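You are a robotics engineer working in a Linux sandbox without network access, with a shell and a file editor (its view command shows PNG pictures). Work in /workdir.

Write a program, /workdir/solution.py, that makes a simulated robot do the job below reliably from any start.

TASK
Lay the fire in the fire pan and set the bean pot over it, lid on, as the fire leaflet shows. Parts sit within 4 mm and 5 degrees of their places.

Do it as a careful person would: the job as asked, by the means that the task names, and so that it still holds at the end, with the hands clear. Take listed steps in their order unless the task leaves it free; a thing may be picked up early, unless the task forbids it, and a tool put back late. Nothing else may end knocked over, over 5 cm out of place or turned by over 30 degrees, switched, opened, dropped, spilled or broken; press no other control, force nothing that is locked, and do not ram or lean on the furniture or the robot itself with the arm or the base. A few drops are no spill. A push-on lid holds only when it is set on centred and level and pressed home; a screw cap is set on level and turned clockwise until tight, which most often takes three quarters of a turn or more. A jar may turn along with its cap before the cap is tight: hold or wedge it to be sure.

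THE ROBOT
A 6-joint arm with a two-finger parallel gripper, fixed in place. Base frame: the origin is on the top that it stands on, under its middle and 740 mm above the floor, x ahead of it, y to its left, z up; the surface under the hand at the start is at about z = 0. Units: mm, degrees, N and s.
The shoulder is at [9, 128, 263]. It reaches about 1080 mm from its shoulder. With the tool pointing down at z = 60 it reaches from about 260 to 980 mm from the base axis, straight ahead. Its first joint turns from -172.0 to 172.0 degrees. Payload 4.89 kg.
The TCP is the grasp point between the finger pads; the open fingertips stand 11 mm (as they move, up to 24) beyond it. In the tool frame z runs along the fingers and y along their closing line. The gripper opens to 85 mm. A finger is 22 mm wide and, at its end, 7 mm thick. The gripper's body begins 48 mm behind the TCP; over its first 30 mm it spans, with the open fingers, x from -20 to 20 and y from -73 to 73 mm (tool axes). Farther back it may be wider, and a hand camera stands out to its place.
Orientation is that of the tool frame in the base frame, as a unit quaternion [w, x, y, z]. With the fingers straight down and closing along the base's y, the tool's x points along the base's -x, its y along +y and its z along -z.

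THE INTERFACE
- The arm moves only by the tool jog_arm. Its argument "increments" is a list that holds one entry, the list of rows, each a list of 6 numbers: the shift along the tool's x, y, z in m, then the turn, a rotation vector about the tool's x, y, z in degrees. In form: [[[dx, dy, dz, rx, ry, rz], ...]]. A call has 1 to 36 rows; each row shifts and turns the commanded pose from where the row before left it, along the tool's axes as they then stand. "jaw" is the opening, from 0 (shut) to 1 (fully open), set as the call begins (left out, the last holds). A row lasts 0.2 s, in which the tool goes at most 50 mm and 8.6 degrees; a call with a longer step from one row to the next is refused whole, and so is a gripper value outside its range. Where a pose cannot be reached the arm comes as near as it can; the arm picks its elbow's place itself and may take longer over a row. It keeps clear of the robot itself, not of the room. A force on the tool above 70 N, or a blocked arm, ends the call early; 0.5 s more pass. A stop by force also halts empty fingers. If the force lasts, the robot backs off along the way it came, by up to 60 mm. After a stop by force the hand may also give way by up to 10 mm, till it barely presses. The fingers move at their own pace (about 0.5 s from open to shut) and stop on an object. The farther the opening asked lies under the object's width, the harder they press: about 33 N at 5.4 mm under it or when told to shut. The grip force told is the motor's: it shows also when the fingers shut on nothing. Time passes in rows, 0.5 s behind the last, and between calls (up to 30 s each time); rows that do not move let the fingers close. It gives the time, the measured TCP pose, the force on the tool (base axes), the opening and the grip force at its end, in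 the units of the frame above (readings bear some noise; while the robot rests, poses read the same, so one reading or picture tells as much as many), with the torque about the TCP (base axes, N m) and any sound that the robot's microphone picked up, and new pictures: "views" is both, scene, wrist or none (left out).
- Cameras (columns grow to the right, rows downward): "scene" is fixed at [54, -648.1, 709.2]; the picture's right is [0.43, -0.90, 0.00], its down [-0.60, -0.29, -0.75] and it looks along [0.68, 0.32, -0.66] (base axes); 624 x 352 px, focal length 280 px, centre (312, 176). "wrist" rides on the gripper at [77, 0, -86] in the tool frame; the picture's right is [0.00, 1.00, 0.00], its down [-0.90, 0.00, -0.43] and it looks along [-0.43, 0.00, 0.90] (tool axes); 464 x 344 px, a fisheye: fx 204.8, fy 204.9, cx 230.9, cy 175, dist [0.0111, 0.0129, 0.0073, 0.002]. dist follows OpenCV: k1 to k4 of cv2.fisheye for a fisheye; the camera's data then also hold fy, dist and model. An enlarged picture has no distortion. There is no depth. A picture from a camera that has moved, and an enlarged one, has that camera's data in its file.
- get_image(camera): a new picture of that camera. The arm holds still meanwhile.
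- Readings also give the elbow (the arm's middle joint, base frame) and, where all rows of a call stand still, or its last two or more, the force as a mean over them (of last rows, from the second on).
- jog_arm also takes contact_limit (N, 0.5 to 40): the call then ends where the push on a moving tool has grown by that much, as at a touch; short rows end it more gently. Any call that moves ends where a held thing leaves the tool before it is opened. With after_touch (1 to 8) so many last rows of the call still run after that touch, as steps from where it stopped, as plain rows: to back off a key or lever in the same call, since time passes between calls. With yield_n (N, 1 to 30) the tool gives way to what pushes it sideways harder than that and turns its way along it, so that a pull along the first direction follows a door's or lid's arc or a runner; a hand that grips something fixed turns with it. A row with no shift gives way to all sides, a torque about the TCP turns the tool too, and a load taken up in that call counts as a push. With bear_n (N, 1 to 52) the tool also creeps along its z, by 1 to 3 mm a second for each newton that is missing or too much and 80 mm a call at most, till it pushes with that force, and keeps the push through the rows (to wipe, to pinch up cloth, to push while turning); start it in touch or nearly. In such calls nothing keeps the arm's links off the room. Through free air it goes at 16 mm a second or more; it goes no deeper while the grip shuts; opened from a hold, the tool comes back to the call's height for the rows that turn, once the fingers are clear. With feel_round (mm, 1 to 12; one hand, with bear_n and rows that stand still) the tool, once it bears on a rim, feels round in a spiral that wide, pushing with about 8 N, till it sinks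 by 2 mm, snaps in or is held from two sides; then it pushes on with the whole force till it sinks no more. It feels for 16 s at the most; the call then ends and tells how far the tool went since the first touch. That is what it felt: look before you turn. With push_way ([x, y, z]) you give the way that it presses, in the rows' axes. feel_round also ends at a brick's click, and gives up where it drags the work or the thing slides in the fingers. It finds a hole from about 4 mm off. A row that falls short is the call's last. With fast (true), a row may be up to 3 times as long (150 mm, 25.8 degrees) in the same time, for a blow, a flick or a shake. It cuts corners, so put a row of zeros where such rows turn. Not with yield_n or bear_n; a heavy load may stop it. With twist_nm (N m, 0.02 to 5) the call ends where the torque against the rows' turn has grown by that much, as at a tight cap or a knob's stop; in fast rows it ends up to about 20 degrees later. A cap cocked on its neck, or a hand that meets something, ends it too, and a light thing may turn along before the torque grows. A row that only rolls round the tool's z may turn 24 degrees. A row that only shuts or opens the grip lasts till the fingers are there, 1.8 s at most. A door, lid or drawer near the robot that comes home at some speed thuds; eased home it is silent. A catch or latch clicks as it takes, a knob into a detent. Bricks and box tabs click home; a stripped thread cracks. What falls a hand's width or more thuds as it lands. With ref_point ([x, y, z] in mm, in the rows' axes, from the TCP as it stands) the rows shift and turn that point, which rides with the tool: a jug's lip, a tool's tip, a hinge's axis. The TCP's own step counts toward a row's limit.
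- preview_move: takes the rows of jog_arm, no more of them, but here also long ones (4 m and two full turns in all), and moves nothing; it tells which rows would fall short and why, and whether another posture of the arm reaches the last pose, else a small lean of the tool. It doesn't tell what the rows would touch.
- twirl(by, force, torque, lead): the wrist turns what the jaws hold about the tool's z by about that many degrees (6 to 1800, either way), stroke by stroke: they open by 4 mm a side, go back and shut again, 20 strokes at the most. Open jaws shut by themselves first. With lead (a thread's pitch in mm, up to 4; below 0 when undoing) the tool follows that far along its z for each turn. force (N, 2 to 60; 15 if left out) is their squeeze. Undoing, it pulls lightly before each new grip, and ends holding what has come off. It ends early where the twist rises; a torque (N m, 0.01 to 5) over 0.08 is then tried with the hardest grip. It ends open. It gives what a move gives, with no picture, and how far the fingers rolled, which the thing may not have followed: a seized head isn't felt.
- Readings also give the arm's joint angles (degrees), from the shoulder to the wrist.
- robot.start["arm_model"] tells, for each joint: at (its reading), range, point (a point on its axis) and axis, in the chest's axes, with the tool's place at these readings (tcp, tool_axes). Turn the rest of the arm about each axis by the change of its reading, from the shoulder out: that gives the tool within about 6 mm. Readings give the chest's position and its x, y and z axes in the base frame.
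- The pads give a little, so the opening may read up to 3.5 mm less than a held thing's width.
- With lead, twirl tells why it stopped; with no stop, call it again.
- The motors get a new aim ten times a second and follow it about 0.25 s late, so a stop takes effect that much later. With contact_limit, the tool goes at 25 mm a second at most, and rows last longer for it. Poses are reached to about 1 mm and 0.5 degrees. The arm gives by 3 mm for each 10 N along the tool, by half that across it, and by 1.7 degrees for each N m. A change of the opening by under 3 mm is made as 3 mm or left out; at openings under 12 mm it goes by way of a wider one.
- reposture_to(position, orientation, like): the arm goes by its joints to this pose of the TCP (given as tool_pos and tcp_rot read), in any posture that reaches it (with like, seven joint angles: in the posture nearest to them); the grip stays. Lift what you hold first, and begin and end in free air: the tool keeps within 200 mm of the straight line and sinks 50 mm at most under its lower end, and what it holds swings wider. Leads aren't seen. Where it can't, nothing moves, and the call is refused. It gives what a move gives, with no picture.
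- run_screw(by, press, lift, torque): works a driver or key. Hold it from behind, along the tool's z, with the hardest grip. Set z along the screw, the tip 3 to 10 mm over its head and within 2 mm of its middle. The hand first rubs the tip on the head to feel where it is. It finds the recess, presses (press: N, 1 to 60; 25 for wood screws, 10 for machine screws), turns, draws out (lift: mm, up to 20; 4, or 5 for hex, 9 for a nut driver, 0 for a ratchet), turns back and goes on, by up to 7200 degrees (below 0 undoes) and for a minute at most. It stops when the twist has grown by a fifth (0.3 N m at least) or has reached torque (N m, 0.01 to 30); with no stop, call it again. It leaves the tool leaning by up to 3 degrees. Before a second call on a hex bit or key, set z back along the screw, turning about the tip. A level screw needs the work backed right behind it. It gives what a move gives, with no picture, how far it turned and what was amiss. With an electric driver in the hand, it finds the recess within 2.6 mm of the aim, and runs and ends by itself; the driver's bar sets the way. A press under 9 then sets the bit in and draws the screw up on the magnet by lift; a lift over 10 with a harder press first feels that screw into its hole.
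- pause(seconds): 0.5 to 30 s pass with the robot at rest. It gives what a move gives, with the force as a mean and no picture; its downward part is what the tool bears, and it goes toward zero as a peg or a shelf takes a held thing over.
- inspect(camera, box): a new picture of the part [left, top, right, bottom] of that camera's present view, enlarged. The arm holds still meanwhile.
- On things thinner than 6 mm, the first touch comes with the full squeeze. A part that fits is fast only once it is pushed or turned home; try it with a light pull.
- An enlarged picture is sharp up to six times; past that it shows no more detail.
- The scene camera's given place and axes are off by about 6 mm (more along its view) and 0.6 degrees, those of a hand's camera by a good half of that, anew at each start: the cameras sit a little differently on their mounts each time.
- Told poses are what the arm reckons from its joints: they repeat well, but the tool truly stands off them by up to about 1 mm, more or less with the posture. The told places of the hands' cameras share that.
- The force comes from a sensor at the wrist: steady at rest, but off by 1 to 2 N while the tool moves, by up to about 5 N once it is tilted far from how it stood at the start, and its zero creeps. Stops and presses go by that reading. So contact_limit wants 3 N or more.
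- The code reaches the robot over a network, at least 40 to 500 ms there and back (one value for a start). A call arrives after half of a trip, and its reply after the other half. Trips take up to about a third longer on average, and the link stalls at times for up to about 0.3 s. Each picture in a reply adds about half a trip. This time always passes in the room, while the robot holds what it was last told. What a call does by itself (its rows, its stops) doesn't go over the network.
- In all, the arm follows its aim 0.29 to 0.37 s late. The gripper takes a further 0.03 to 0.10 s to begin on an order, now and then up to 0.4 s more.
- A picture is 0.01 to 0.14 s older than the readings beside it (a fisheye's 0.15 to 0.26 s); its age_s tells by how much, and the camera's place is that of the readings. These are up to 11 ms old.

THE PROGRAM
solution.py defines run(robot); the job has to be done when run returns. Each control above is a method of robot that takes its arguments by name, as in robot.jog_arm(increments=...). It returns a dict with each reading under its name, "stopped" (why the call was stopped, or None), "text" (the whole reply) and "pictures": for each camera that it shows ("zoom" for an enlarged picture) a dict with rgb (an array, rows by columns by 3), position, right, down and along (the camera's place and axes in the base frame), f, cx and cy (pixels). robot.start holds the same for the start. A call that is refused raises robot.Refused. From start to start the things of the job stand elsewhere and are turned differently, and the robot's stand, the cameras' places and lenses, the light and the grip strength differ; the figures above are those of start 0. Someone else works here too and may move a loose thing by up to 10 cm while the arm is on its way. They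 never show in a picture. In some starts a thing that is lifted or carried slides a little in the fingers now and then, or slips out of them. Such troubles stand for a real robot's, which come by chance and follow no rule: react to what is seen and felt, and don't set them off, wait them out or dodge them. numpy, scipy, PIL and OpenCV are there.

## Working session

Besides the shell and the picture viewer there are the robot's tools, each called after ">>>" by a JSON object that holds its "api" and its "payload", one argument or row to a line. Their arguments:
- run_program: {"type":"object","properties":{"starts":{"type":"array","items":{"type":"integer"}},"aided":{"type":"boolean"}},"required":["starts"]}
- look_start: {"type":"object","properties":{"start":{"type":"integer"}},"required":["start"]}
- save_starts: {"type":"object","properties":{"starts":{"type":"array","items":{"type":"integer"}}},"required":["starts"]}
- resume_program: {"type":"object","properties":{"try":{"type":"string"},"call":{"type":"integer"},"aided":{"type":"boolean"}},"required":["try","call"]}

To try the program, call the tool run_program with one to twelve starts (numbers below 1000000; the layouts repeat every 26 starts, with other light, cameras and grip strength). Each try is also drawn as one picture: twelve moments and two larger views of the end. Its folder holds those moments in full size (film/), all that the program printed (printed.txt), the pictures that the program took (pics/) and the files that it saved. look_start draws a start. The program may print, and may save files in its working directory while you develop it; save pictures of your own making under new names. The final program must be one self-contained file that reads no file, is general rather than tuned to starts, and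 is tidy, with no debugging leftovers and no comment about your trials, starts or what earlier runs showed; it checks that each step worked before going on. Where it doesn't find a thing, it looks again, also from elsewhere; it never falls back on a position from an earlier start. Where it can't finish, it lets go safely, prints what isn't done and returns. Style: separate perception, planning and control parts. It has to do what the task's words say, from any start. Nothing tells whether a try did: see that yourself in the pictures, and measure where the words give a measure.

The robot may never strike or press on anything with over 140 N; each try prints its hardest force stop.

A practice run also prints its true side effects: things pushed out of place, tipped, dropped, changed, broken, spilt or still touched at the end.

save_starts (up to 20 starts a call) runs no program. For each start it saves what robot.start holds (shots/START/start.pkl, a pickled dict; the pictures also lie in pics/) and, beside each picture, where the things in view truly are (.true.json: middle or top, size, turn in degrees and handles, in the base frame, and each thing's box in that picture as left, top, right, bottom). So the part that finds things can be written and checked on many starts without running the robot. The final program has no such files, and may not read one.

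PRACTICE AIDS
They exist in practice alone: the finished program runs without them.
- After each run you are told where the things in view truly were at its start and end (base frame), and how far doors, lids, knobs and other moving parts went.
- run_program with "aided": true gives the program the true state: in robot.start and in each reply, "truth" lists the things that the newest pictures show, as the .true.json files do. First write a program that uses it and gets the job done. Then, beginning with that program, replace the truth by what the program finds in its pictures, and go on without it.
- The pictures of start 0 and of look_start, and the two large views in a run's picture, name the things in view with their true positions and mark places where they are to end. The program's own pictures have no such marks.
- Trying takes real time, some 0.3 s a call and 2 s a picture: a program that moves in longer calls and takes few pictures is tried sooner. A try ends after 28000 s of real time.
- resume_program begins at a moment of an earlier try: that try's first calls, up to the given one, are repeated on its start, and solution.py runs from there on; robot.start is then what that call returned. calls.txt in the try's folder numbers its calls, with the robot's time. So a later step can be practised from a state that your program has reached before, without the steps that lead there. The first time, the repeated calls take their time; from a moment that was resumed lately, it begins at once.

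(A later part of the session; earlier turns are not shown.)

```bash
cd /workdir; wc -l src/*.py dev/*.py; cat src/10_geometry.py src/20_models.py
```

```text
   252 src/10_geometry.py
   118 src/20_models.py
   279 src/30_view.py
   138 src/35_find.py
   112 src/38_scene.py
   228 src/40_kin.py
    78 src/50_arm.py
   202 src/55_job.py
    50 dev/base.py
    33 dev/collect.py
    38 dev/collect2.py
    52 dev/debug.py
  1407 dev/lib.py
     9 dev/m.py
    16 dev/mont.py
    21 dev/rect.py
    48 dev/stitch.py
    12 dev/t1.py
    14 dev/t2.py
    31 dev/t3.py
    13 dev/t4.py
    27 dev/t5.py
    24 dev/t6.py
    25 dev/t7.py
    27 dev/t8.py
    13 dev/t9.py
    12 dev/tab.py
    27 dev/util.py
  3306 total
"""Lay the fire in the fire pan and set the bean pot over it, as the fire leaflet shows.

The file has five parts: geometry, models, perception, planning and control.
Lengths are in mm, angles in degrees, and poses are 4 x 4 matrices in the base frame.
"""
import itertools
from dataclasses import dataclass
from functools import cached_property, lru_cache

import cv2
import numpy as np
from scipy import ndimage
from scipy.spatial.transform import Rotation
from scipy.stats import qmc

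# ======================================================================================
# Geometry
# ======================================================================================

X, Y, Z = np.eye(3)


def unit(v):
    return v / max(np.linalg.norm(v), 1e-12)


def wrap(angle, period=360.0):
    return (angle + period / 2) % period - period / 2


def shift(x=0.0, y=0.0, z=0.0):
    pose = np.eye(4)
    pose[:3, 3] = x, y, z
    return pose


def turn(vector):
    """The pose that turns about `vector` by its length."""
    pose = np.eye(4)
    pose[:3, :3] = cv2.Rodrigues(np.radians(np.asarray(vector, float)))[0]
    return pose


def nudge(step):
    """The pose of a step given as a shift and a rotation vector."""
    return shift(*step[:3]) @ turn(step[3:])


def inverse(pose):
    result = np.eye(4)
    result[:3, :3] = pose[:3, :3].T
    result[:3, 3] = -pose[:3, :3].T @ pose[:3, 3]
    return result


def apply(pose, points):
    return np.asarray(points, float) @ pose[:3, :3].T + pose[:3, 3]


def rotation_vector(pose):
    return Rotation.from_matrix(pose[:3, :3]).as_rotvec(degrees=True)


def yaw_of(pose):
    return np.degrees(np.arctan2(pose[1, 0] - pose[0, 1], pose[0, 0] + pose[1, 1]))


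def tilt_of(pose):
    return np.degrees(np.arccos(np.clip(pose[2, 2], -1, 1)))


def level(x, y, z, yaw=0.0):
    return shift(x, y, z) @ turn(Z * yaw)


def gap(a, b):
    """How far two poses lie apart, in mm and in degrees."""
    return np.linalg.norm(a[:3, 3] - b[:3, 3]), np.linalg.norm(rotation_vector(inverse(a) @ b))


def _slab(start, direction, half):
    """Where rays enter and leave the slab from -half to half."""
    direction = np.where(abs(direction) < 1e-9, 1e-9, direction)
    a, b = (-half - start) / direction, (half - start) / direction
    return np.minimum(a, b), np.maximum(a, b)


def _samples(a, b, spacing):
    """Points spread from a to b, each with the line's direction; on short lines they lie closer."""
    a, b = np.asarray(a, float), np.asarray(b, float)
    count = max(1, round(np.sqrt(25 * np.linalg.norm(b - a)) / spacing))
    points = a + np.outer((np.arange(count) + 0.5) / count, b - a)
    return np.hstack([points, np.tile(unit(b - a), (count, 1))])


class Box:
    """A block of the given size about the middle of `pose`."""

    def __init__(self, pose, size, bevel=0.0, seen=True):
        self.pose, self.back = pose, inverse(pose)
        self.half, self.bevel, self.seen = np.asarray(size, float) / 2, bevel, seen

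    def distance(self, points):
        excess = abs(apply(self.back, points)) - self.half
        return np.linalg.norm(np.maximum(excess, 0), axis=1) + np.minimum(excess.max(axis=1), 0)

    def hides(self, eye, points, slack):
        start = apply(self.back, eye)
        enter, leave = _slab(start, apply(self.back, points) - start, self.half - self.bevel - slack)
        return (0 < enter.max(axis=1)) & (enter.max(axis=1) < np.minimum(leave.min(axis=1), 1))

    def edges(self, spacing):
        half, lines = self.half - self.bevel, []
        for axis, a, b in itertools.product(range(3), (-1, 1), (-1, 1)):
            middle, reach = np.roll([0, a, b], axis) * half, np.eye(3)[axis] * (half[axis] - 0.7)
            lines.append(_samples(*apply(self.pose, [middle - reach, middle + reach]), spacing))
        return np.vstack(lines)

    def silhouette(self, eye, spacing):
        return np.empty((0, 6))

    def surface(self, spacing):
        axes = [np.linspace(-h, h, int(np.ceil(2 * h / spacing)) + 1) for h in self.half]
        grid = np.stack(np.meshgrid(*axes), axis=-1).reshape(-1, 3)
        return apply(self.pose, grid[(abs(grid) > self.half - 1e-6).any(axis=1)])


class Round:
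    """An upright cylinder, tube (with `bore`, a radius) or cone (with `top`, a radius)."""

    def __init__(self, low, high, radius, bore=0.0, top=None, at=(0.0, 0.0), seen=True):
        self.middle, self.half = np.array([*at, (low + high) / 2]), (high - low) / 2
        self.radii, self.bore, self.seen = (radius, radius if top is None else top), bore, seen

    def distance(self, points):
        local = points - self.middle
        radial = np.hypot(local[:, 0], local[:, 1])
        wall = radial - np.interp(local[:, 2], [-self.half, self.half], self.radii)
        if self.bore:
            wall = np.maximum(wall, self.bore - radial)
        cap = abs(local[:, 2]) - self.half
        return np.hypot(np.maximum(wall, 0), np.maximum(cap, 0)) + np.minimum(np.maximum(wall, cap), 0)

    def hides(self, eye, points, slack):
        start, direction = eye - self.middle, points - eye
        square = np.maximum((direction[:, :2] ** 2).sum(axis=1), 1e-9)
        nearest = -direction[:, :2] @ start[:2] / square

        def within(radius):
            reach = nearest ** 2 - (start[:2] @ start[:2] - radius ** 2) / square
            reach = np.where(reach > 0, np.sqrt(abs(reach)), -1.0)
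            return nearest - reach, nearest + reach

        low, high = _slab(start[2], direction[:, 2], self.half - slack)
        enter, leave = within(min(self.radii) - slack)
        enter, leave = np.maximum(np.maximum(enter, low), 0), np.minimum(np.minimum(leave, high), 1)
        if not self.bore:
            return enter < leave
        free_from, free_to = within(self.bore + slack)
        return (enter < leave) & ((enter < free_from) | (leave > free_to))

    def _circle(self, radius, height, spacing):
        angle = np.linspace(0, 2 * np.pi, max(12, round(2 * np.pi * radius / spacing)), endpoint=False)
        cos, sin, zero = np.cos(angle), np.sin(angle), 0 * angle
        return np.c_[self.middle + np.c_[radius * cos, radius * sin, zero + height], -sin, cos, zero]

    def edges(self, spacing):
        rims = list(zip(self.radii, (-self.half, self.half))) + [(self.bore, -self.half), (self.bore, self.half)]
        return np.vstack([self._circle(radius, height, spacing) for radius, height in rims if radius > 2])

    def silhouette(self, eye, spacing):
        toward = (eye - self.middle)[:2]
        cos = np.mean(self.radii) / max(np.linalg.norm(toward), 1e-9)
        if cos >= 1:
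            return np.empty((0, 6))
        lines = []
        for angle in np.arctan2(toward[1], toward[0]) + np.array([-1, 1]) * np.arccos(cos):
            out = np.array([np.cos(angle), np.sin(angle), 0])
            lines.append(_samples(self.middle + out * self.radii[0] - Z * self.half,
                                  self.middle + out * self.radii[1] + Z * self.half, spacing))
        return np.vstack(lines)

    def surface(self, spacing):
        heights = np.linspace(-self.half, self.half, int(np.ceil(2 * self.half / spacing)) + 1)
        radii = np.interp(heights, [-self.half, self.half], self.radii)
        return np.vstack([self._circle(r, h, spacing)[:, :3] for r, h in zip(radii, heights)])


class Shape:
    """A rigid thing made of boxes and rounds, in its own frame."""

    def __init__(self, solids, spacing=3.0, grain=5.0):
        self.solids, self.spacing = solids, spacing
        self.points = np.vstack([solid.surface(grain) for solid in solids])
        self.low, self.high = self.points.min(axis=0), self.points.max(axis=0)
        self.radius = np.linalg.norm(self.points, axis=1).max()

    @cached_property
    def _edges(self):
        return self._exposed(lambda solid: solid.edges(self.spacing))

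    def _exposed(self, lines_of):
        """Samples of the solids' lines, less those where two solids join."""
        kept = [np.empty((0, 6))]
        for solid in (solid for solid in self.solids if solid.seen):
            lines = lines_of(solid)
            for other in (other for other in self.solids if other is not solid):
                lines = lines[other.distance(lines[:, :3]) > 0.45]
            kept.append(lines)
        return np.vstack(kept)

    def distance(self, points):
        return np.min([solid.distance(points) for solid in self.solids], axis=0)

    def hides(self, eye, points, slack):
        return np.any([solid.hides(eye, points, slack) for solid in self.solids], axis=0)

    def outline(self, eye):
        """Points on the edges that show from `eye`, each with its edge's direction."""
        lines = np.vstack([self._edges, self._exposed(lambda solid: solid.silhouette(eye, self.spacing))])
        return lines[~self.hides(eye, lines[:, :3], 0.12)]


@dataclass(eq=False)
class Thing:
    """A shape at a pose."""
    shape: Shape
    pose: np.ndarray

    @property
    def position(self):
        return self.pose[:3, 3]

    @property
    def points(self):
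        return apply(self.pose, self.shape.points)

    def moved(self, change):
        return Thing(self.shape, change @ self.pose)

    def distance(self, points):
        return self.shape.distance(apply(inverse(self.pose), points))

    def nearest(self, points, enough):
        """The least distance from the points to the thing, or `enough` if it is more."""
        local = apply(inverse(self.pose), points)
        local = local[((local > self.shape.low - enough) & (local < self.shape.high + enough)).all(axis=1)]
        return min(enough, self.shape.distance(local).min()) if len(local) else enough

    def hides(self, eye, points, slack=0.3):
        back = inverse(self.pose)
        return self.shape.hides(apply(back, eye), apply(back, points), slack)


# ======================================================================================
# Models: the parts, the leaflet's plan and the robot's own shape
# ======================================================================================

MAT_SIZE = np.array([838.0, 334.0, 12.0])
MAT_TOP = MAT_SIZE[2]
PAN_FLOOR, PAN_RIM, RIB_TOP, SOCKET_TOP = 4.0, 20.0, 10.5, 35.5
GRATE_HEIGHT, STARTER_SIDE, STICK_SIDE, STICK_LENGTH = 11.0, 30.0, 18.0, 125.0
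COLLAR_TOP, LEG_LENGTH, HOLDER_HEIGHT = 109.0, 128.0, 20.0
RING_HEIGHT, REST_HEIGHT, POT_FOOT, POT_HEIGHT = 8.0, 9.0, 6.0, 56.0
LID_PLUG, KNOB_LOW, KNOB_TOP = 6.0, 24.0, 38.0
STICK_OFFSET, STICK_LAYERS = 40.0, 4
CORNERS = [(83.0 * a, 83.0 * b) for a, b in ((1, 1), (-1, 1), (1, -1), (-1, -1))]
QUARTERS = [turn(Z * angle) for angle in (0, 90, 180, 270)]


def slab(x, y, low, high, length, width, **options):
    return Box(shift(x, y, (low + high) / 2), (length, width, high - low), **options)


def four_times(box):
    return [Box(quarter @ box.pose, 2 * box.half, box.bevel, box.seen) for quarter in QUARTERS]


class Kind(Shape):
    """A sort of part. It looks the same after a turn of `period` about z (0: it is round),
    shows outlines from above at the heights `faces`, and may rest at the heights `stands` over the mat."""

    def __init__(self, name, colour, period, faces, solids, spacing=3.0, stands=(0.0,)):
        super().__init__(solids, spacing)
        self.name, self.colour, self.period, self.faces, self.stands = name, colour, period, faces, stands


MAT = Shape([slab(0, 0, 0, MAT_TOP, *MAT_SIZE[:2])], grain=50.0)
HOLDER = Shape([Round(0, HOLDER_HEIGHT, 12, bore=7)], 2.0)
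SOCKET = Shape([Round(0, SOCKET_TOP - PAN_FLOOR, 10.6, bore=6.2)], 1.5)
RING_RESTS = Shape([slab(x, 0, 0, REST_HEIGHT, 8, 116) for x in (-29, 29)])
LEAFLET_SPACE = Shape([Box(turn(X * -30) @ shift(0, 30, 155), (700, 60, 310))], grain=50.0)
PEDESTAL = Shape([slab(0, -43, 64, 101, 302, 350), Round(101, 330, 78, at=(60, 0))], grain=50.0)
SHOULDER_SPACE = Shape([Round(185, 330, 210, at=(60, 0))], grain=50.0)

PAN = Kind("pan", "iron", 90, [PAN_RIM], [
    slab(0, 0, 0, PAN_FLOOR, 204, 204, seen=False),
    *four_times(slab(0, 101.2, PAN_FLOOR, PAN_RIM, 180, 3)),
    *four_times(slab(0, 68.5, PAN_FLOOR, RIB_TOP, 50, 3.6)),
    *[Round(PAN_FLOOR, SOCKET_TOP, 10.6, bore=6.2, at=corner) for corner in CORNERS]])
GRATE = Kind("grate", "iron", 180, [GRATE_HEIGHT], [
    *[slab(0, y, 0, GRATE_HEIGHT, 130, 9) for y in (-60.5, 60.5)],
    *[slab(x, 0, 0, GRATE_HEIGHT, 9, 112) for x in (-60.5, -30.25, 0, 30.25, 60.5)],
    slab(0, 0, 0, GRATE_HEIGHT, 60, 32)])
STARTER = Kind("starter", "wood", 90, [STARTER_SIDE / 2], [Box(shift(), [STARTER_SIDE] * 3, bevel=0.4)], 2.0)
STICK = Kind("stick", "wood", 180, [STICK_SIDE / 2], [
    Box(shift(), (STICK_LENGTH, STICK_SIDE, STICK_SIDE), bevel=0.3)], 2.0)
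LEG = Kind("leg", "steel", 0, [COLLAR_TOP], [
    Round(0, COLLAR_TOP - 4, 6), Round(COLLAR_TOP - 4, COLLAR_TOP, 10),
    Round(COLLAR_TOP, 119, 4), Round(119, LEG_LENGTH, 4, top=1)], 2.0)
LEG_IN_HOLDER = Kind("leg", "wood", 0, [HOLDER_HEIGHT, COLLAR_TOP], LEG.solids + HOLDER.solids, 2.0)
RING = Kind("ring", "iron", 90, [RING_HEIGHT], [
    Round(0, RING_HEIGHT, 50, bore=34),
    *four_times(Box(turn(Z * 45) @ shift(78, 0, RING_HEIGHT / 2), (64, 12, RING_HEIGHT))),
    *[Round(0, RING_HEIGHT, 11.5, bore=5.75, at=corner) for corner in CORNERS]], stands=(REST_HEIGHT, 0.0))
POT = Kind("pot", "blue", 180, [POT_HEIGHT], [
    Round(POT_FOOT, POT_HEIGHT, 49, bore=47), Round(POT_FOOT, 36, 47, seen=False), Round(0, POT_FOOT, 32, seen=False),
    *[slab(x, 0, 42, 50, 18, 28, bevel=0.9) for x in (-57, 57)]])
LID = Kind("lid", "blue", 0, [LID_PLUG + 2], [
    Round(LID_PLUG, LID_PLUG + 2, 50), Round(LID_PLUG + 2, 16, 49, top=6, seen=False),
    Round(0, LID_PLUG, 45, seen=False), Round(16, KNOB_LOW, 5, seen=False), Round(KNOB_LOW, KNOB_TOP, 10.3)])


@dataclass(eq=False)
class Step:
    """One part of the leaflet's plan. Its place is given in the pan's frame, whose x runs along the mat."""
    name: str
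    kind: Kind
    place: np.ndarray
    entry: float = 0.0      # how deep it goes into or over what holds it
    part: Thing = None      # the part, once it has been laid


def leaflet_steps():
    grate_top, ring_seat = PAN_FLOOR + GRATE_HEIGHT, PAN_FLOOR + COLLAR_TOP
    pot_seat = ring_seat + RING_HEIGHT - POT_FOOT
    return [Step("the grate", GRATE, shift(z=PAN_FLOOR), RIB_TOP - PAN_FLOOR),
            Step("the fire starter", STARTER, shift(z=grate_top + STARTER_SIDE / 2)),
            *[Step(f"a stick of layer {layer + 1}", STICK,
                   turn(Z * 90 * layer) @ shift(0, side * STICK_OFFSET, grate_top + (layer + 0.5) * STICK_SIDE))
              for layer in range(STICK_LAYERS) for side in (1, -1)],
            *[Step("a leg", LEG, shift(*corner, PAN_FLOOR), SOCKET_TOP - PAN_FLOOR) for corner in CORNERS],
            Step("the pot ring", RING, shift(z=ring_seat), LEG_LENGTH - COLLAR_TOP),
            Step("the bean pot", POT, shift(z=pot_seat), POT_FOOT),
            Step("the lid", LID, shift(z=pot_seat + POT_HEIGHT - LID_PLUG), LID_PLUG)]


def finger_reach(opening):
    """How far the fingertips stand beyond the TCP; they swing on 57 mm links."""
    return np.sqrt(57.2 ** 2 - (opening / 2 - 5.7) ** 2) - 32.8


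@lru_cache(maxsize=None)
def hand_shape(opening):
    """The gripper with its camera, in the tool frame."""
    def link(a, b, width):
        along = np.subtract(b, a)
        pose = shift(0, *np.add(a, b) / 2) @ turn(X * np.degrees(np.arctan2(along[1], along[0])))
        return Box(pose, (width, np.linalg.norm(along) + 10, 12))

    tip, half = finger_reach(opening), opening / 2
    solids = [slab(0, 0, -105, -48, 40, 76), Round(-190, -105, 42),
              slab(-46, 0, -127, -86, 26, 40), slab(86, 0, -122, -76, 40, 40)]
    for side in (-1, 1):
        knuckle = (side * (half + 25.5), tip - 50.5)
        solids += [slab(0, side * (half + 3.3), tip - 37.5, tip, 22, 6.6),
                   slab(0, side * (half + 9.5), tip - 44, tip - 6, 15, 6),
                   link((side * (half + 7.5), tip - 44), (side * 13.2, -77), 36),
                   link(knuckle, (side * (55 + opening * 0.1), -63 - opening * 0.28), 28)]
    return Shape(solids, grain=6.0)
```

```bash
cd /workdir; cat src/30_view.py
```

```text
# ======================================================================================
# Perception
# ======================================================================================

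EDGE_CONTRAST = 0.035
SCATTER = 2 * qmc.Halton(6, scramble=False).random(1500) - 1
SCATTER[0] = 0


def sample(image, pixels):
    pixels = pixels.astype(np.float32)
    return cv2.remap(image, pixels[..., 0], pixels[..., 1], cv2.INTER_LINEAR, borderMode=cv2.BORDER_REPLICATE)


def doubled(directions):
    """Unit vectors at twice the directions' angles, so that opposite directions agree."""
    angle = 2 * np.arctan2(directions[..., 1], directions[..., 0])
    return np.stack([np.cos(angle), np.sin(angle)], axis=-1).astype(np.float32)


def edge_field(tone):
    """The crests of a picture's edges: at each, its strength times its doubled direction."""
    down, right = np.gradient(tone, axis=(0, 1))
    xx, yy, xy = (right * right).sum(axis=2), (down * down).sum(axis=2), (right * down).sum(axis=2)
    slope, angle = np.sqrt(np.hypot(xx - yy, 2 * xy)), np.arctan2(2 * xy, xx - yy) / 2
    grid, across = np.dstack(np.indices(slope.shape)[::-1]), np.dstack([np.cos(angle), np.sin(angle)])
    crest = (slope >= sample(slope, grid + across)) & (slope > sample(slope, grid - across))
    return -doubled(across) * (crest * np.tanh(slope / (2 * EDGE_CONTRAST)))[..., None]


def spread_edges(edges, blur):
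    return cv2.GaussianBlur(edges, (0, 0), blur) * np.float32(2.5 * blur)


class View:
    """A picture with its camera, and the hand as it stood when it was taken."""

    def __init__(self, picture, hand, mount=None):
        self.picture, self.hand = picture, hand
        self.mount = np.eye(4) if mount is None else mount
        self.told = np.eye(4)
        self.told[:3] = np.column_stack([picture[key] for key in ("right", "down", "along", "position")])
        self.colour = np.log(cv2.GaussianBlur(picture["rgb"].astype(np.float32), (0, 0), 0.7) + 25)
        red, green, blue = np.moveaxis(self.colour, 2, 0)
        self.tone = np.dstack([(red + green + blue) / 3, red - green, green - blue])
        self._edges = {}

    @property
    def camera(self):
        return self.told @ self.mount

    @property
    def eye(self):
        return self.camera[:3, 3]

    @property
    def middle_ray(self):
        """The way that the picture's middle looks, in the camera's axes."""
        height, width = self.colour.shape[:2]
        return unit(np.array([width / 2 - self.picture["cx"], height / 2 - self.picture["cy"], self.picture["f"]]))

    def project(self, points):
        x, y, z = apply(inverse(self.camera), np.atleast_2d(points)).T
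        if "dist" in self.picture:
            radius = np.maximum(np.hypot(x, y), 1e-9)
            angle = np.arctan2(radius, z)
            scale = angle * np.polyval([*self.picture["dist"][::-1], 1], angle ** 2) / radius
        else:
            scale = 1 / np.maximum(z, 1e-3)
        return np.c_[x * scale, y * scale] * self.picture["f"] + (self.picture["cx"], self.picture["cy"])

    def shows(self, points, others=(), border=3):
        """Which points lie in the picture, not hidden by the hand or by `others`."""
        pixels = self.project(points)
        height, width = self.colour.shape[:2]
        shown = ((pixels > border) & (pixels < (width - 1 - border, height - 1 - border))).all(axis=1)
        shown[shown] = ~self.hand.hides(self.eye, points[shown], slack=-1.5)
        for other in others:
            if shown.any() and self._may_hide(other, points[shown]):
                shown[shown] = ~other.hides(self.eye, points[shown])
        return shown

    def _may_hide(self, other, points):
        rays = points - self.eye
        aside = np.cross(rays / np.linalg.norm(rays, axis=1, keepdims=True), other.position - self.eye)
        return np.linalg.norm(aside, axis=1).min() < other.shape.radius

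    def edges(self, blur):
        """The picture's edges, spread over about `blur` pixels."""
        level_of_blur = max(0, round(2 * np.log2(blur)))
        if level_of_blur not in self._edges:
            if None not in self._edges:
                self._edges[None] = edge_field(self.tone)
            self._edges[level_of_blur] = spread_edges(self._edges[None], 2 ** (level_of_blur / 2))
        return self._edges[level_of_blur]


@dataclass
class Matches:
    """Points on a model's edges and the picture's edges next to them."""
    view: View
    points: np.ndarray
    normals: np.ndarray
    scale: np.ndarray
    found: np.ndarray
    strength: np.ndarray

    def errors(self, pose):
        """The misfit across each edge in pixels, and its change with the point's place."""
        points = apply(pose, self.points)
        pixels = self.view.project(points)
        slope = np.column_stack([((self.view.project(points + axis * 0.1) - pixels) * self.normals).sum(axis=1) * 10
                                 for axis in (X, Y, Z)])
        return points, ((pixels - self.found) * self.normals).sum(axis=1), slope


def visible_outline(thing, view, others):
    """The thing's edge points that the view shows, their pixels, their run in pixels per mm, and the scale."""
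    lines = thing.shape.outline(apply(inverse(thing.pose), view.eye))
    points = apply(thing.pose, lines[:, :3])
    pixels = view.project(points)
    along = view.project(apply(thing.pose, lines[:, :3] + lines[:, 3:])) - pixels
    scale = view.picture["f"] / np.linalg.norm(points - view.eye, axis=1)
    keep = view.shows(points, others) & (np.linalg.norm(along, axis=1) > 0.25 * scale)
    return lines[keep, :3], pixels[keep], along[keep], scale[keep]


def match_edges(thing, view, others, reach):
    """Search across each visible edge of the thing, up to `reach` mm to either side."""
    points, pixels, along, scale = visible_outline(thing, view, others)
    if len(points) < 4:
        return None
    normals = along[:, ::-1] * (1, -1) / np.linalg.norm(along, axis=1, keepdims=True)
    spread = np.maximum(reach * scale, 1.5)
    steps = np.arange(-int(spread.max()) - 3, int(spread.max()) + 4)
    across = pixels[:, None] + steps[:, None] * normals[:, None]
    profile = np.mean([sample(view.tone, across + k * along[:, None]) for k in (-1, -0.5, 0, 0.5, 1)], axis=0)
    slope = np.linalg.norm(np.gradient(profile, axis=1), axis=2)
    left, middle, right = slope[:, :-2], slope[:, 1:-1], slope[:, 2:]
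    merit = (middle >= left) * (middle > right) * np.tanh(middle / (3 * EDGE_CONTRAST))
    merit = merit * np.exp(-(steps[1:-1] / spread[:, None]) ** 2)
    best = np.arange(len(points)), merit.argmax(axis=1)
    bend = np.minimum(left[best] - 2 * middle[best] + right[best], -1e-9)
    offset = steps[1:-1][best[1]] + np.clip((left[best] - right[best]) / (2 * bend), -0.5, 0.5)
    strength = np.clip(middle[best] / EDGE_CONTRAST - 0.25, 0, 1) * (merit[best] > 0)
    return Matches(view, points, normals, scale, pixels + offset[:, None] * normals, strength)


def search(thing, views, others, spread, frame=None):
    """Try many poses within `spread` along and about the axes of `frame`; keep the one that lies best on edges."""
    frame = shift(*thing.position) if frame is None else frame
    held, spread, best = inverse(frame) @ thing.pose, np.asarray(spread, float), np.zeros(6)
    order = np.argsort(np.argsort(-spread * np.repeat([1, np.radians(thing.shape.radius)], 3)))
    outlines = [(view, *visible_outline(thing, view, others)) for view in views]
    total = sum(len(outline[1]) for outline in outlines)
    some = slice(None, None, 1 + total // 250)
    for share, count, blur in ((1, 1500, 1.6), (0.3, 400, 1.0), (0.1, 150, 0.6)):
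        steps = np.clip(best + SCATTER[:count, order] * spread * share, -1.2 * spread, 1.2 * spread)
        turns, merit = Rotation.from_rotvec(steps[:, 3:], degrees=True).as_matrix(), np.zeros(count)
        for view, points, _, along, scale in (outline for outline in outlines if len(outline[1])):
            moved = apply(held, points[some]) @ turns.transpose(0, 2, 1) + steps[:, None, :3]
            pixels = view.project(apply(frame, moved.reshape(-1, 3))).reshape(count, -1, 2)
            merit += (sample(view.edges(blur * scale.mean()), pixels) * doubled(along[some])).sum(axis=(1, 2))
        best = steps[np.argmax(merit * (1 - 0.03 * ((steps / spread) ** 2).sum(axis=1)))]
    return Thing(thing.shape, frame @ nudge(best) @ held)


def _step_slopes(frame, points, slope):
    """The change of the misfits with a small step (shift and turn) of the points about `frame`."""
    local = slope @ frame[:3, :3]
    return np.hstack([local, np.radians(np.cross(apply(inverse(frame), points), local))])


def _weights(matches, errors, reach):
    tolerance = np.maximum(0.4 * reach * matches.scale, 0.6)
    return matches.strength / (1 + (errors / tolerance) ** 2) ** 2


def support(thing, views, others):
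    """The share of the thing's visible edges that the pictures bear out, and their number."""
    votes = [np.zeros(0)]
    for view in views:
        _, pixels, along, scale = visible_outline(thing, view, others)
        if len(pixels):
            edges = sample(view.edges(max(1.0, 0.8 * scale.mean())), pixels[None])[0]
            votes.append(np.clip(2 * (edges * doubled(along)).sum(axis=1), -0.5, 1))
    votes = np.concatenate(votes)
    return votes.sum() / (len(votes) + 5), len(votes)


def fit(thing, views, others, spread, reaches=(2.0, 1.5, 1.0), frame=None):
    """Move the thing until its edges lie on those in the pictures.

    `spread` tells how far it may shift along and turn about each axis of `frame`.
    """
    frame = shift(*thing.position) if frame is None else frame
    held, prior, total = inverse(frame) @ thing.pose, 1 / np.square(spread), np.zeros(6)
    thing = Thing(thing.shape, thing.pose)
    for reach in reaches:
        found = list(filter(None, (match_edges(thing, view, others, reach) for view in views)))
        for _ in range(3 if found else 0):
            normal, pull = np.diag(prior), -prior * total
            for matches in found:
                points, errors, slope = matches.errors(thing.pose)
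                slopes, weights = _step_slopes(frame, points, slope), _weights(matches, errors, reach) / 4
                normal, pull = normal + slopes.T @ (slopes * weights[:, None]), pull - slopes.T @ (errors * weights)
            step = np.linalg.solve(normal, pull)
            total, frame = total + step, frame @ nudge(step)
            thing.pose = frame @ held
    return thing


def calibrate(thing, views):
    """Find how the hand's camera truly sits on its mount from a level thing seen from several sides."""
    mount, total = views[0].mount, np.zeros(12)
    prior = 1 / np.square([20, 20, 1, 0.05, 0.05, 10, 4, 4, 4, 0.5, 0.5, 0.5])
    seen = [fit(search(thing, [view], [], (12, 12, 12, 0.1, 0.1, 3)), [view], [], (5, 5, 5, 1, 1, 1)) for view in views]
    for reaches in ((30, 10, 3, 1.5), (1.5, 1.5, 1.5), (1, 1, 1), (1, 1, 1)):
        found = list(filter(None, (match_edges(each, view, [], reaches[-1]) for each, view in zip(seen, views))))
        for reach in reaches:
            normal, pull = np.diag(prior), -prior * total
            for matches in found:
                points, errors, slope = matches.errors(thing.pose)
                slopes = np.hstack([_step_slopes(thing.pose, points, slope),
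                                    -_step_slopes(matches.view.camera, points, slope)])
                weights = _weights(matches, errors, reach) / 4
                normal, pull = normal + slopes.T @ (slopes * weights[:, None]), pull - slopes.T @ (errors * weights)
            step = np.linalg.solve(normal, pull)
            total, thing.pose, mount[:] = total + step, thing.pose @ nudge(step[:6]), mount @ nudge(step[6:])
        seen = [thing] * len(views)


class Chart:
    """A level grid of places about a frame, on which pictures are laid to be searched."""

    def __init__(self, frame, half_size, pitch):
        self.frame, self.pitch = frame, pitch
        self.xs, self.ys = (np.arange(-half, half + pitch / 2, pitch) for half in half_size)

    def points(self, height):
        x, y = np.meshgrid(self.xs, self.ys)
        return apply(self.frame, np.c_[x.ravel(), y.ravel(), 0 * x.ravel()]) * (1, 1, 0) + Z * height

    def lay(self, view, image, height):
        """The picture as it falls on the plane at `height`, and where it covers that plane."""
        points, size = self.points(height), (len(self.ys), len(self.xs))
        pixels = view.project(points).reshape(*size, 2)
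        blur = 0.4 * np.median(np.linalg.norm(np.diff(pixels, axis=1), axis=2))
        if blur > 0.6:
            image = cv2.GaussianBlur(image, (0, 0), min(blur, 4))
        coarse = view.shows(points.reshape(*size, 3)[::4, ::4].reshape(-1, 3)).reshape(pixels[::4, ::4].shape[:2])
        covered = ndimage.binary_erosion(coarse, border_value=1).repeat(4, axis=0).repeat(4, axis=1)
        return sample(image, pixels), covered[:size[0], :size[1]]

    def pose(self, row, column, yaw, height):
        x, y, _ = apply(self.frame, (self.xs[column], self.ys[row], 0))
        return level(x, y, height, yaw_of(self.frame) + yaw)


def find_mat(views):
    """The green mat, from whichever pictures show it; None if they don't."""
    chart = Chart(shift(500), (800, 1100), 8.0)
    votes, looks = 0.0, 0.1
    for view in views:
        red, green, blue = np.moveaxis(view.colour, 2, 0)
        laid, covered = chart.lay(view, np.minimum(green - 0.6 * red - 0.4 * blue, green - blue + 0.08), MAT_TOP)
        votes, looks = votes + covered * np.clip((laid - 0.02) / 0.05, -0.3, 1), looks + covered
    votes = (votes / looks).astype(np.float32)
    x, y = np.meshgrid(*[np.arange(-60, 61) * chart.pitch] * 2)
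    best = (0.25, None)
    for yaw in range(-90, 90, 2):
        inside = MAT.distance(apply(turn(Z * -yaw), np.c_[x.ravel(), y.ravel(), 0 * x.ravel()] + Z * 6)).reshape(x.shape)
        kernel = ((inside < 0) - 1.0 * ((inside >= 0) & (inside < 40))) / (inside < 0).sum()
        score = cv2.filter2D(votes, -1, kernel.astype(np.float32), borderType=cv2.BORDER_CONSTANT)
        if score.max() > best[0]:
            best = score.max(), Thing(MAT, chart.pose(*np.unravel_index(score.argmax(), score.shape), yaw, 0))
    return best[1]
```

```bash
cd /workdir; cat src/35_find.py src/38_scene.py
```

```text
SEARCH_MARGIN = 150.0
COLOUR_CUES = {"wood": (1.0, 1.0, 1.0), "iron": (-0.5, 0.0, -3.0), "blue": (0.0, -0.5, -2.0), "steel": (0.0, 0.0, 0.0)}


@lru_cache(maxsize=None)
def _stencils(kind, face, pitch):
    """For each turn of a part: its outline from above as an edge field, and its face against its surround."""
    lines = kind.outline(Z * 1e4)
    lines = lines[(abs(lines[:, 2] - face) < 17) & (abs(lines[:, 5]) < 0.5)]
    half = int(np.hypot(*lines[:, :2].T).max() / pitch) + 6
    grid = np.dstack([*np.meshgrid(*[np.arange(-half, half + 1) * pitch] * 2), np.zeros((2 * half + 1,) * 2)])
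    stencils = []
    for yaw in np.arange(0, kind.period or 1, 90 / np.ceil(half * pitch / 4)):
        spin = turn(Z * yaw)
        column, row = (np.round(apply(spin, lines[:, :3])[:, :2] / pitch).astype(int) + half).T
        outline = np.zeros((*grid.shape[:2], 2), np.float32)
        np.add.at(outline, (row, column), doubled(apply(spin, lines[:, 3:])) / len(lines))
        places = apply(inverse(spin), grid.reshape(-1, 3))
        depth = np.min([kind.distance(places + Z * (face - down)) for down in (1, 9)], axis=0)
        inside, around = depth < 0, (depth > 3) & (depth < 12)
        stencils.append((yaw, outline, (inside / inside.sum() - around / around.sum()).reshape(grid.shape[:2])))
    return stencils


def propose(kind, face, view, chart, count):
    """The likeliest places of a part in one picture, as (score, pose), best first."""
    height = MAT_TOP + kind.stands[0] - kind.low[2]
    tone, covered = chart.lay(view, view.tone, height + face)
    edges = spread_edges(edge_field(tone) * covered[..., None], 1.2)
    cue, stencils, scores = tone @ np.float32(COLOUR_CUES[kind.colour]), _stencils(kind, face, chart.pitch), []
    for _, outline, patch in stencils:
        score = sum(cv2.filter2D(edges[..., i], -1, outline[..., i], borderType=cv2.BORDER_CONSTANT) for i in (0, 1))
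        scores.append((score + 0.3 * np.tanh(cv2.filter2D(cue, -1, patch.astype(np.float32)) / 0.3)) * covered)
    best, turns = np.max(scores, axis=0), np.argmax(scores, axis=0)
    peaks = np.argwhere((best == ndimage.maximum_filter(best, 9)) & (best > 0.22))
    peaks = sorted(map(tuple, peaks), key=lambda peak: -best[peak])[:count]
    return [(best[peak], chart.pose(*peak, stencils[turns[peak]][0], height)) for peak in peaks]


def has_colour(kind, thing, views, others):
    """Whether the upper faces of the thing have its kind's colour."""
    points = kind.points[abs(kind.points[:, 2] - kind.faces[0] + 3) < 6]
    points = apply(thing.pose, points - Z * 0.2)
    tones = [sample(view.tone, view.project(points)[None])[0][view.shows(points, others)] for view in views]
    tones = np.vstack(tones)
    if len(tones) < 5:
        return False
    _, red, blue = np.median(tones, axis=0) * (1, 1, -1)
    return {"wood": red - blue > 0.08, "blue": blue - red > 0.15, "iron": 0 < blue < 0.25, "steel": True}[kind.colour]


def stances(kind, pose, mat):
    """The ways that a part may rest at a place: on the mat, beside it, or tipped over its edge."""
    low, (x, y, _), yaw = kind.low[2], pose[:3, 3], yaw_of(pose)
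    on_mat = [level(x, y, MAT_TOP + stand - low, yaw) for stand in kind.stands]
    foot = apply(inverse(mat.pose) @ on_mat[0], kind.points[kind.points[:, 2] < low + 1])
    outside = (abs(foot[:, :2]) - MAT_SIZE[:2] / 2).max(axis=1)
    middle = abs(foot[:, :2].mean(axis=0)) - MAT_SIZE[:2] / 2
    if middle.max() < -25 or kind is LEG_IN_HOLDER:
        return on_mat
    beside = level(x, y, -low, yaw)
    if outside.min() > 8:
        return [beside]
    outward = mat.pose[:3, middle.argmax()] * np.sign(foot[:, middle.argmax()].mean())
    tipped = []
    for down in (outward, *(axis * np.sign(axis @ outward) for axis in on_mat[0][:3, :2].T if kind.period)):
        length = np.ptp(foot @ mat.pose[:3, :3].T @ down)
        angle = min(23.0, np.degrees(MAT_TOP / (0.55 * length)))
        tipped.append(shift(x, y, MAT_TOP - 2 - low) @ turn(np.cross(Z, down) * angle) @ turn(Z * yaw))
    return [*on_mat, beside, *tipped]


def unrest(thing, mat):
    """By how many mm a thing beside or over the mat's edge would sink into what bears it, or hover over it."""
    over_mat, over_table = mat.distance(thing.points).min(), thing.points[:, 2].min()
    if tilt_of(thing.pose) > 4:
        return max(abs(over_mat), abs(over_table))
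    return max(-over_mat, -over_table, 0)


def settle(kind, pose, views, others, reach):
    """The pose near `pose` that the pictures bear out best, with the share of its edges that they show."""
    spin = np.degrees(reach / kind.radius) if kind.period else 0.01
    tipped = tilt_of(pose) > 4
    rise, lean = (4.0, np.array([5.0, 3.0])) if tipped else (1.5, np.array([0.3, 0.3]))
    frame = level(*pose[:3, 3], yaw_of(pose))
    thing = search(Thing(kind, pose), views, others, (reach, reach, rise, *lean, min(spin, 15)), frame)
    frame[:3, 3] = thing.position
    thing = fit(thing, views, others, (3, 3, rise / 2, *lean, min(spin, 5)), frame=frame)
    share, count = support(thing, views, others)
    return thing, share * (count >= 20)


def locate(kind, pose, views, others, mat):
    """Check a proposed place, in each way that the part may rest there."""
    views = [view for view in views if view.shows(apply(pose, kind.points[::9]), others).mean() > 0.3]
    views = sorted(views, key=lambda view: np.linalg.norm(view.eye - pose[:3, 3]))[:3]
    tries = [settle(kind, stance, views, others, 8.0) for stance in stances(kind, pose, mat)] if views else []
    tries = [(thing, share - 0.04 * max(0, unrest(thing, mat) - 2) - 0.03 * (tilt_of(thing.pose) > 4))
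             for thing, share in tries]
    thing, share = max(tries, key=lambda pair: pair[1], default=(None, 0))
    return (thing, share) if share > 0 and has_colour(kind, thing, views, others) else (None, 0)


def overlap(a, b):
    """Whether two things would take up the same space."""
    if np.linalg.norm(a.position - b.position) > a.shape.radius + b.shape.radius:
        return False
    return (b.distance(a.points) < 1).mean() > 0.12 or (a.distance(b.points) < 1).mean() > 0.12


def detect(kind, count, views, others, mat, least=0.5):
    """Up to `count` parts of a kind in the pictures, apart from the things that are known; the surest first."""
    proposals = []
    for view in views:
        x, y, _ = apply(view.camera, view.middle_ray * view.eye[2] / -(view.camera[2, :3] @ view.middle_ray))
        chart = Chart(level(x, y, 0, yaw_of(mat.pose)), [min(0.9 * view.eye[2], 330)] * 2, 2.5)
        for face in kind.faces:
            proposals += propose(kind, face, view, chart, 6 + 3 * count)
    proposals = [(score, pose) for score, pose in proposals if mat.distance(pose[None, :3, 3])[0] < SEARCH_MARGIN]
    found, tried = [], []
    for score, pose in sorted(proposals, key=lambda proposal: -proposal[0]):
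        guess, sure = Thing(kind, pose), [thing for thing, share in found if share > 0.6]
        if len(sure) >= count or len(tried) >= 10 + 7 * count:
            break
        if any(gap(pose, other)[0] < 5 for other in tried) or any(overlap(guess, other) for other in [*others, *sure]):
            continue
        tried.append(pose)
        thing, share = locate(kind, pose, views, others, mat)
        if share > least:
            found.append((thing, share))
    kept = []
    for thing, share in sorted(found, key=lambda pair: -pair[1]):
        if not any(overlap(thing, other) for other in [*others, *(pair[0] for pair in kept)]):
            kept.append((thing, share))
    return kept


def find_in_hand(held, view, others):
    """Where a held part sits in the fingers, in the tool frame, and how well the picture bears that out."""
    hand = view.hand.pose
    frame, guess = hand @ shift(z=15), held.moved(hand)
    tries = []
    for spread in (None, (4, 0.5, 4, 1, 5, 1), (14, 0.5, 14, 1, 25, 1)):
        start = guess if spread is None else search(guess, [view], others, spread, frame)
        thing = fit(start, [view], others, (2, 0.5, 1.5, 1.5, 3, 1), frame=frame)
        tries.append((thing, support(thing, [view], others)[0] - 0.04 * len(tries)))
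    thing, share = max(tries, key=lambda pair: pair[1])
    return thing.moved(inverse(hand)), share


class Scene:
    """What is known of the things on the table."""

    def __init__(self, mat, steps):
        self.mat, self.steps, self.pan = mat, steps, None
        self.fixtures, self.loose = [Thing(PEDESTAL, np.eye(4))], []
        self.shunned = []

    @property
    def built(self):
        return [step.part for step in self.steps if step.part]

    def things(self, *without):
        known = [self.pan, *self.fixtures, *self.loose, *self.built]
        return [thing for thing in known if thing and thing not in without]

    def lacking(self, kind):
        """How many parts of a kind are neither laid nor known to lie about."""
        return (sum(step.kind is kind and not step.part for step in self.steps)
                - sum(part.shape is kind for part in self.loose))

    def find_pan(self, views):
        for pan, _ in detect(PAN, 1, views, self.fixtures, self.mat)[:1]:
            along = yaw_of(self.mat.pose)
            self.pan = Thing(PAN, level(*pan.position[:2], MAT_TOP, along + wrap(yaw_of(pan.pose) - along, 90)))
        return self.pan

    def trace_mat(self, views):
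        """Find the mat's edges closely, and keep clear of the leaflet that stands behind the pan."""
        for spread in ((70, 25, 0.1, 0.01, 0.01, 3), (10, 5, 0.1, 0.01, 0.01, 0.6)):
            self.mat = search(self.mat, views, self.things(), spread, self.mat.pose)
        self.mat = fit(self.mat, views, self.things(), (5, 5, 0.1, 0.01, 0.01, 1))
        x, y, _ = apply(inverse(self.mat.pose), self.pan.position)
        behind = shift(x) @ turn(Z * 180 * (y < 0)) @ shift(y=MAT_SIZE[1] / 2 + 35)
        self.shunned = [Thing(LEAFLET_SPACE, self.mat.pose @ behind)]

    def confirm(self, part, views):
        """Measure a loose part anew. Tells whether the last of the pictures still shows it there."""
        others = self.things(part)
        tries = [settle(part.shape, part.pose, views, others, 5.0)]
        if len(views) > 1 and part.shape is not LEG:
            tries.append(locate(part.shape, part.pose, views, others, self.mat))
        thing, _ = max(tries, key=lambda pair: pair[1])
        if not thing or support(thing, views[-1:], others)[0] < 0.42:
            return False
        part.pose = thing.pose
        return True

    def update(self, views):
        """Forget the loose parts that the pictures show to be gone, and look in them for all that lack."""
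        for part in list(self.loose):
            showing = [view for view in views if view.shows(part.points, self.things(part)).mean() > 0.8]
            if showing and settle(part.shape, part.pose, showing, self.things(part), 5.0)[1] < 0.35:
                self.loose.remove(part)
        for kind in (GRATE, RING, POT, LID, STICK, STARTER, LEG):
            count = self.lacking(kind)
            if count > 0:
                found = detect(LEG_IN_HOLDER if kind is LEG else kind, count, views, self.things(), self.mat)
                for part, _ in found[:count]:
                    self._add(part, views)

    def _add(self, part, views):
        if part.shape is LEG_IN_HOLDER:
            self.fixtures.append(Thing(HOLDER, part.pose))
            part = Thing(LEG, part.pose)
        self.loose.append(part)
        if part.shape is RING and part.position[2] > MAT_TOP + REST_HEIGHT / 2:
            rests = [Thing(RING_RESTS, part.pose @ quarter @ shift(z=-REST_HEIGHT)) for quarter in QUARTERS[:2]]
            self.fixtures.append(max(rests, key=lambda thing: support(thing, views, self.things())[0]))

    def goal(self, step):
        """Where a step's part belongs, going by the parts that bear it."""
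        goal = self.pan.pose @ step.place
        bearers = self.bearers(step)
        if step.kind in (RING, POT, LID):
            tops = [apply(bearer.pose, Z * bearer.shape.high[2]) for bearer in bearers]
            goal[:2, 3] = np.mean(tops, axis=0)[:2]
        return goal

    def bearers(self, step):
        """The things that a step's part has to be set true to."""
        if step.kind is LEG:
            return [Thing(SOCKET, self.pan.pose @ step.place)]
        below = {RING: LEG, POT: RING, LID: POT}.get(step.kind)
        return [part for part in self.built if part.shape is below] or [self.pan]

    def drift(self, step, view, held):
        """How far beside their known places a step's bearers show in a picture."""
        total, weight = np.zeros(3), 8.0
        for bearer in self.bearers(step):
            others = [held, *self.things(bearer, self.pan)]
            seen = search(bearer, [view], others, (3, 3, 0.1, 0.01, 0.01, 0.01))
            seen = fit(seen, [view], others, (1.5, 1.5, 0.1, 0.01, 0.01, 0.01))
            share, count = support(seen, [view], others)
            if share > 0.35:
                total, weight = total + (seen.position - bearer.position) * share * count, weight + share * count
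        return shift(*(total / max(weight - 8, 8))[:2])
```

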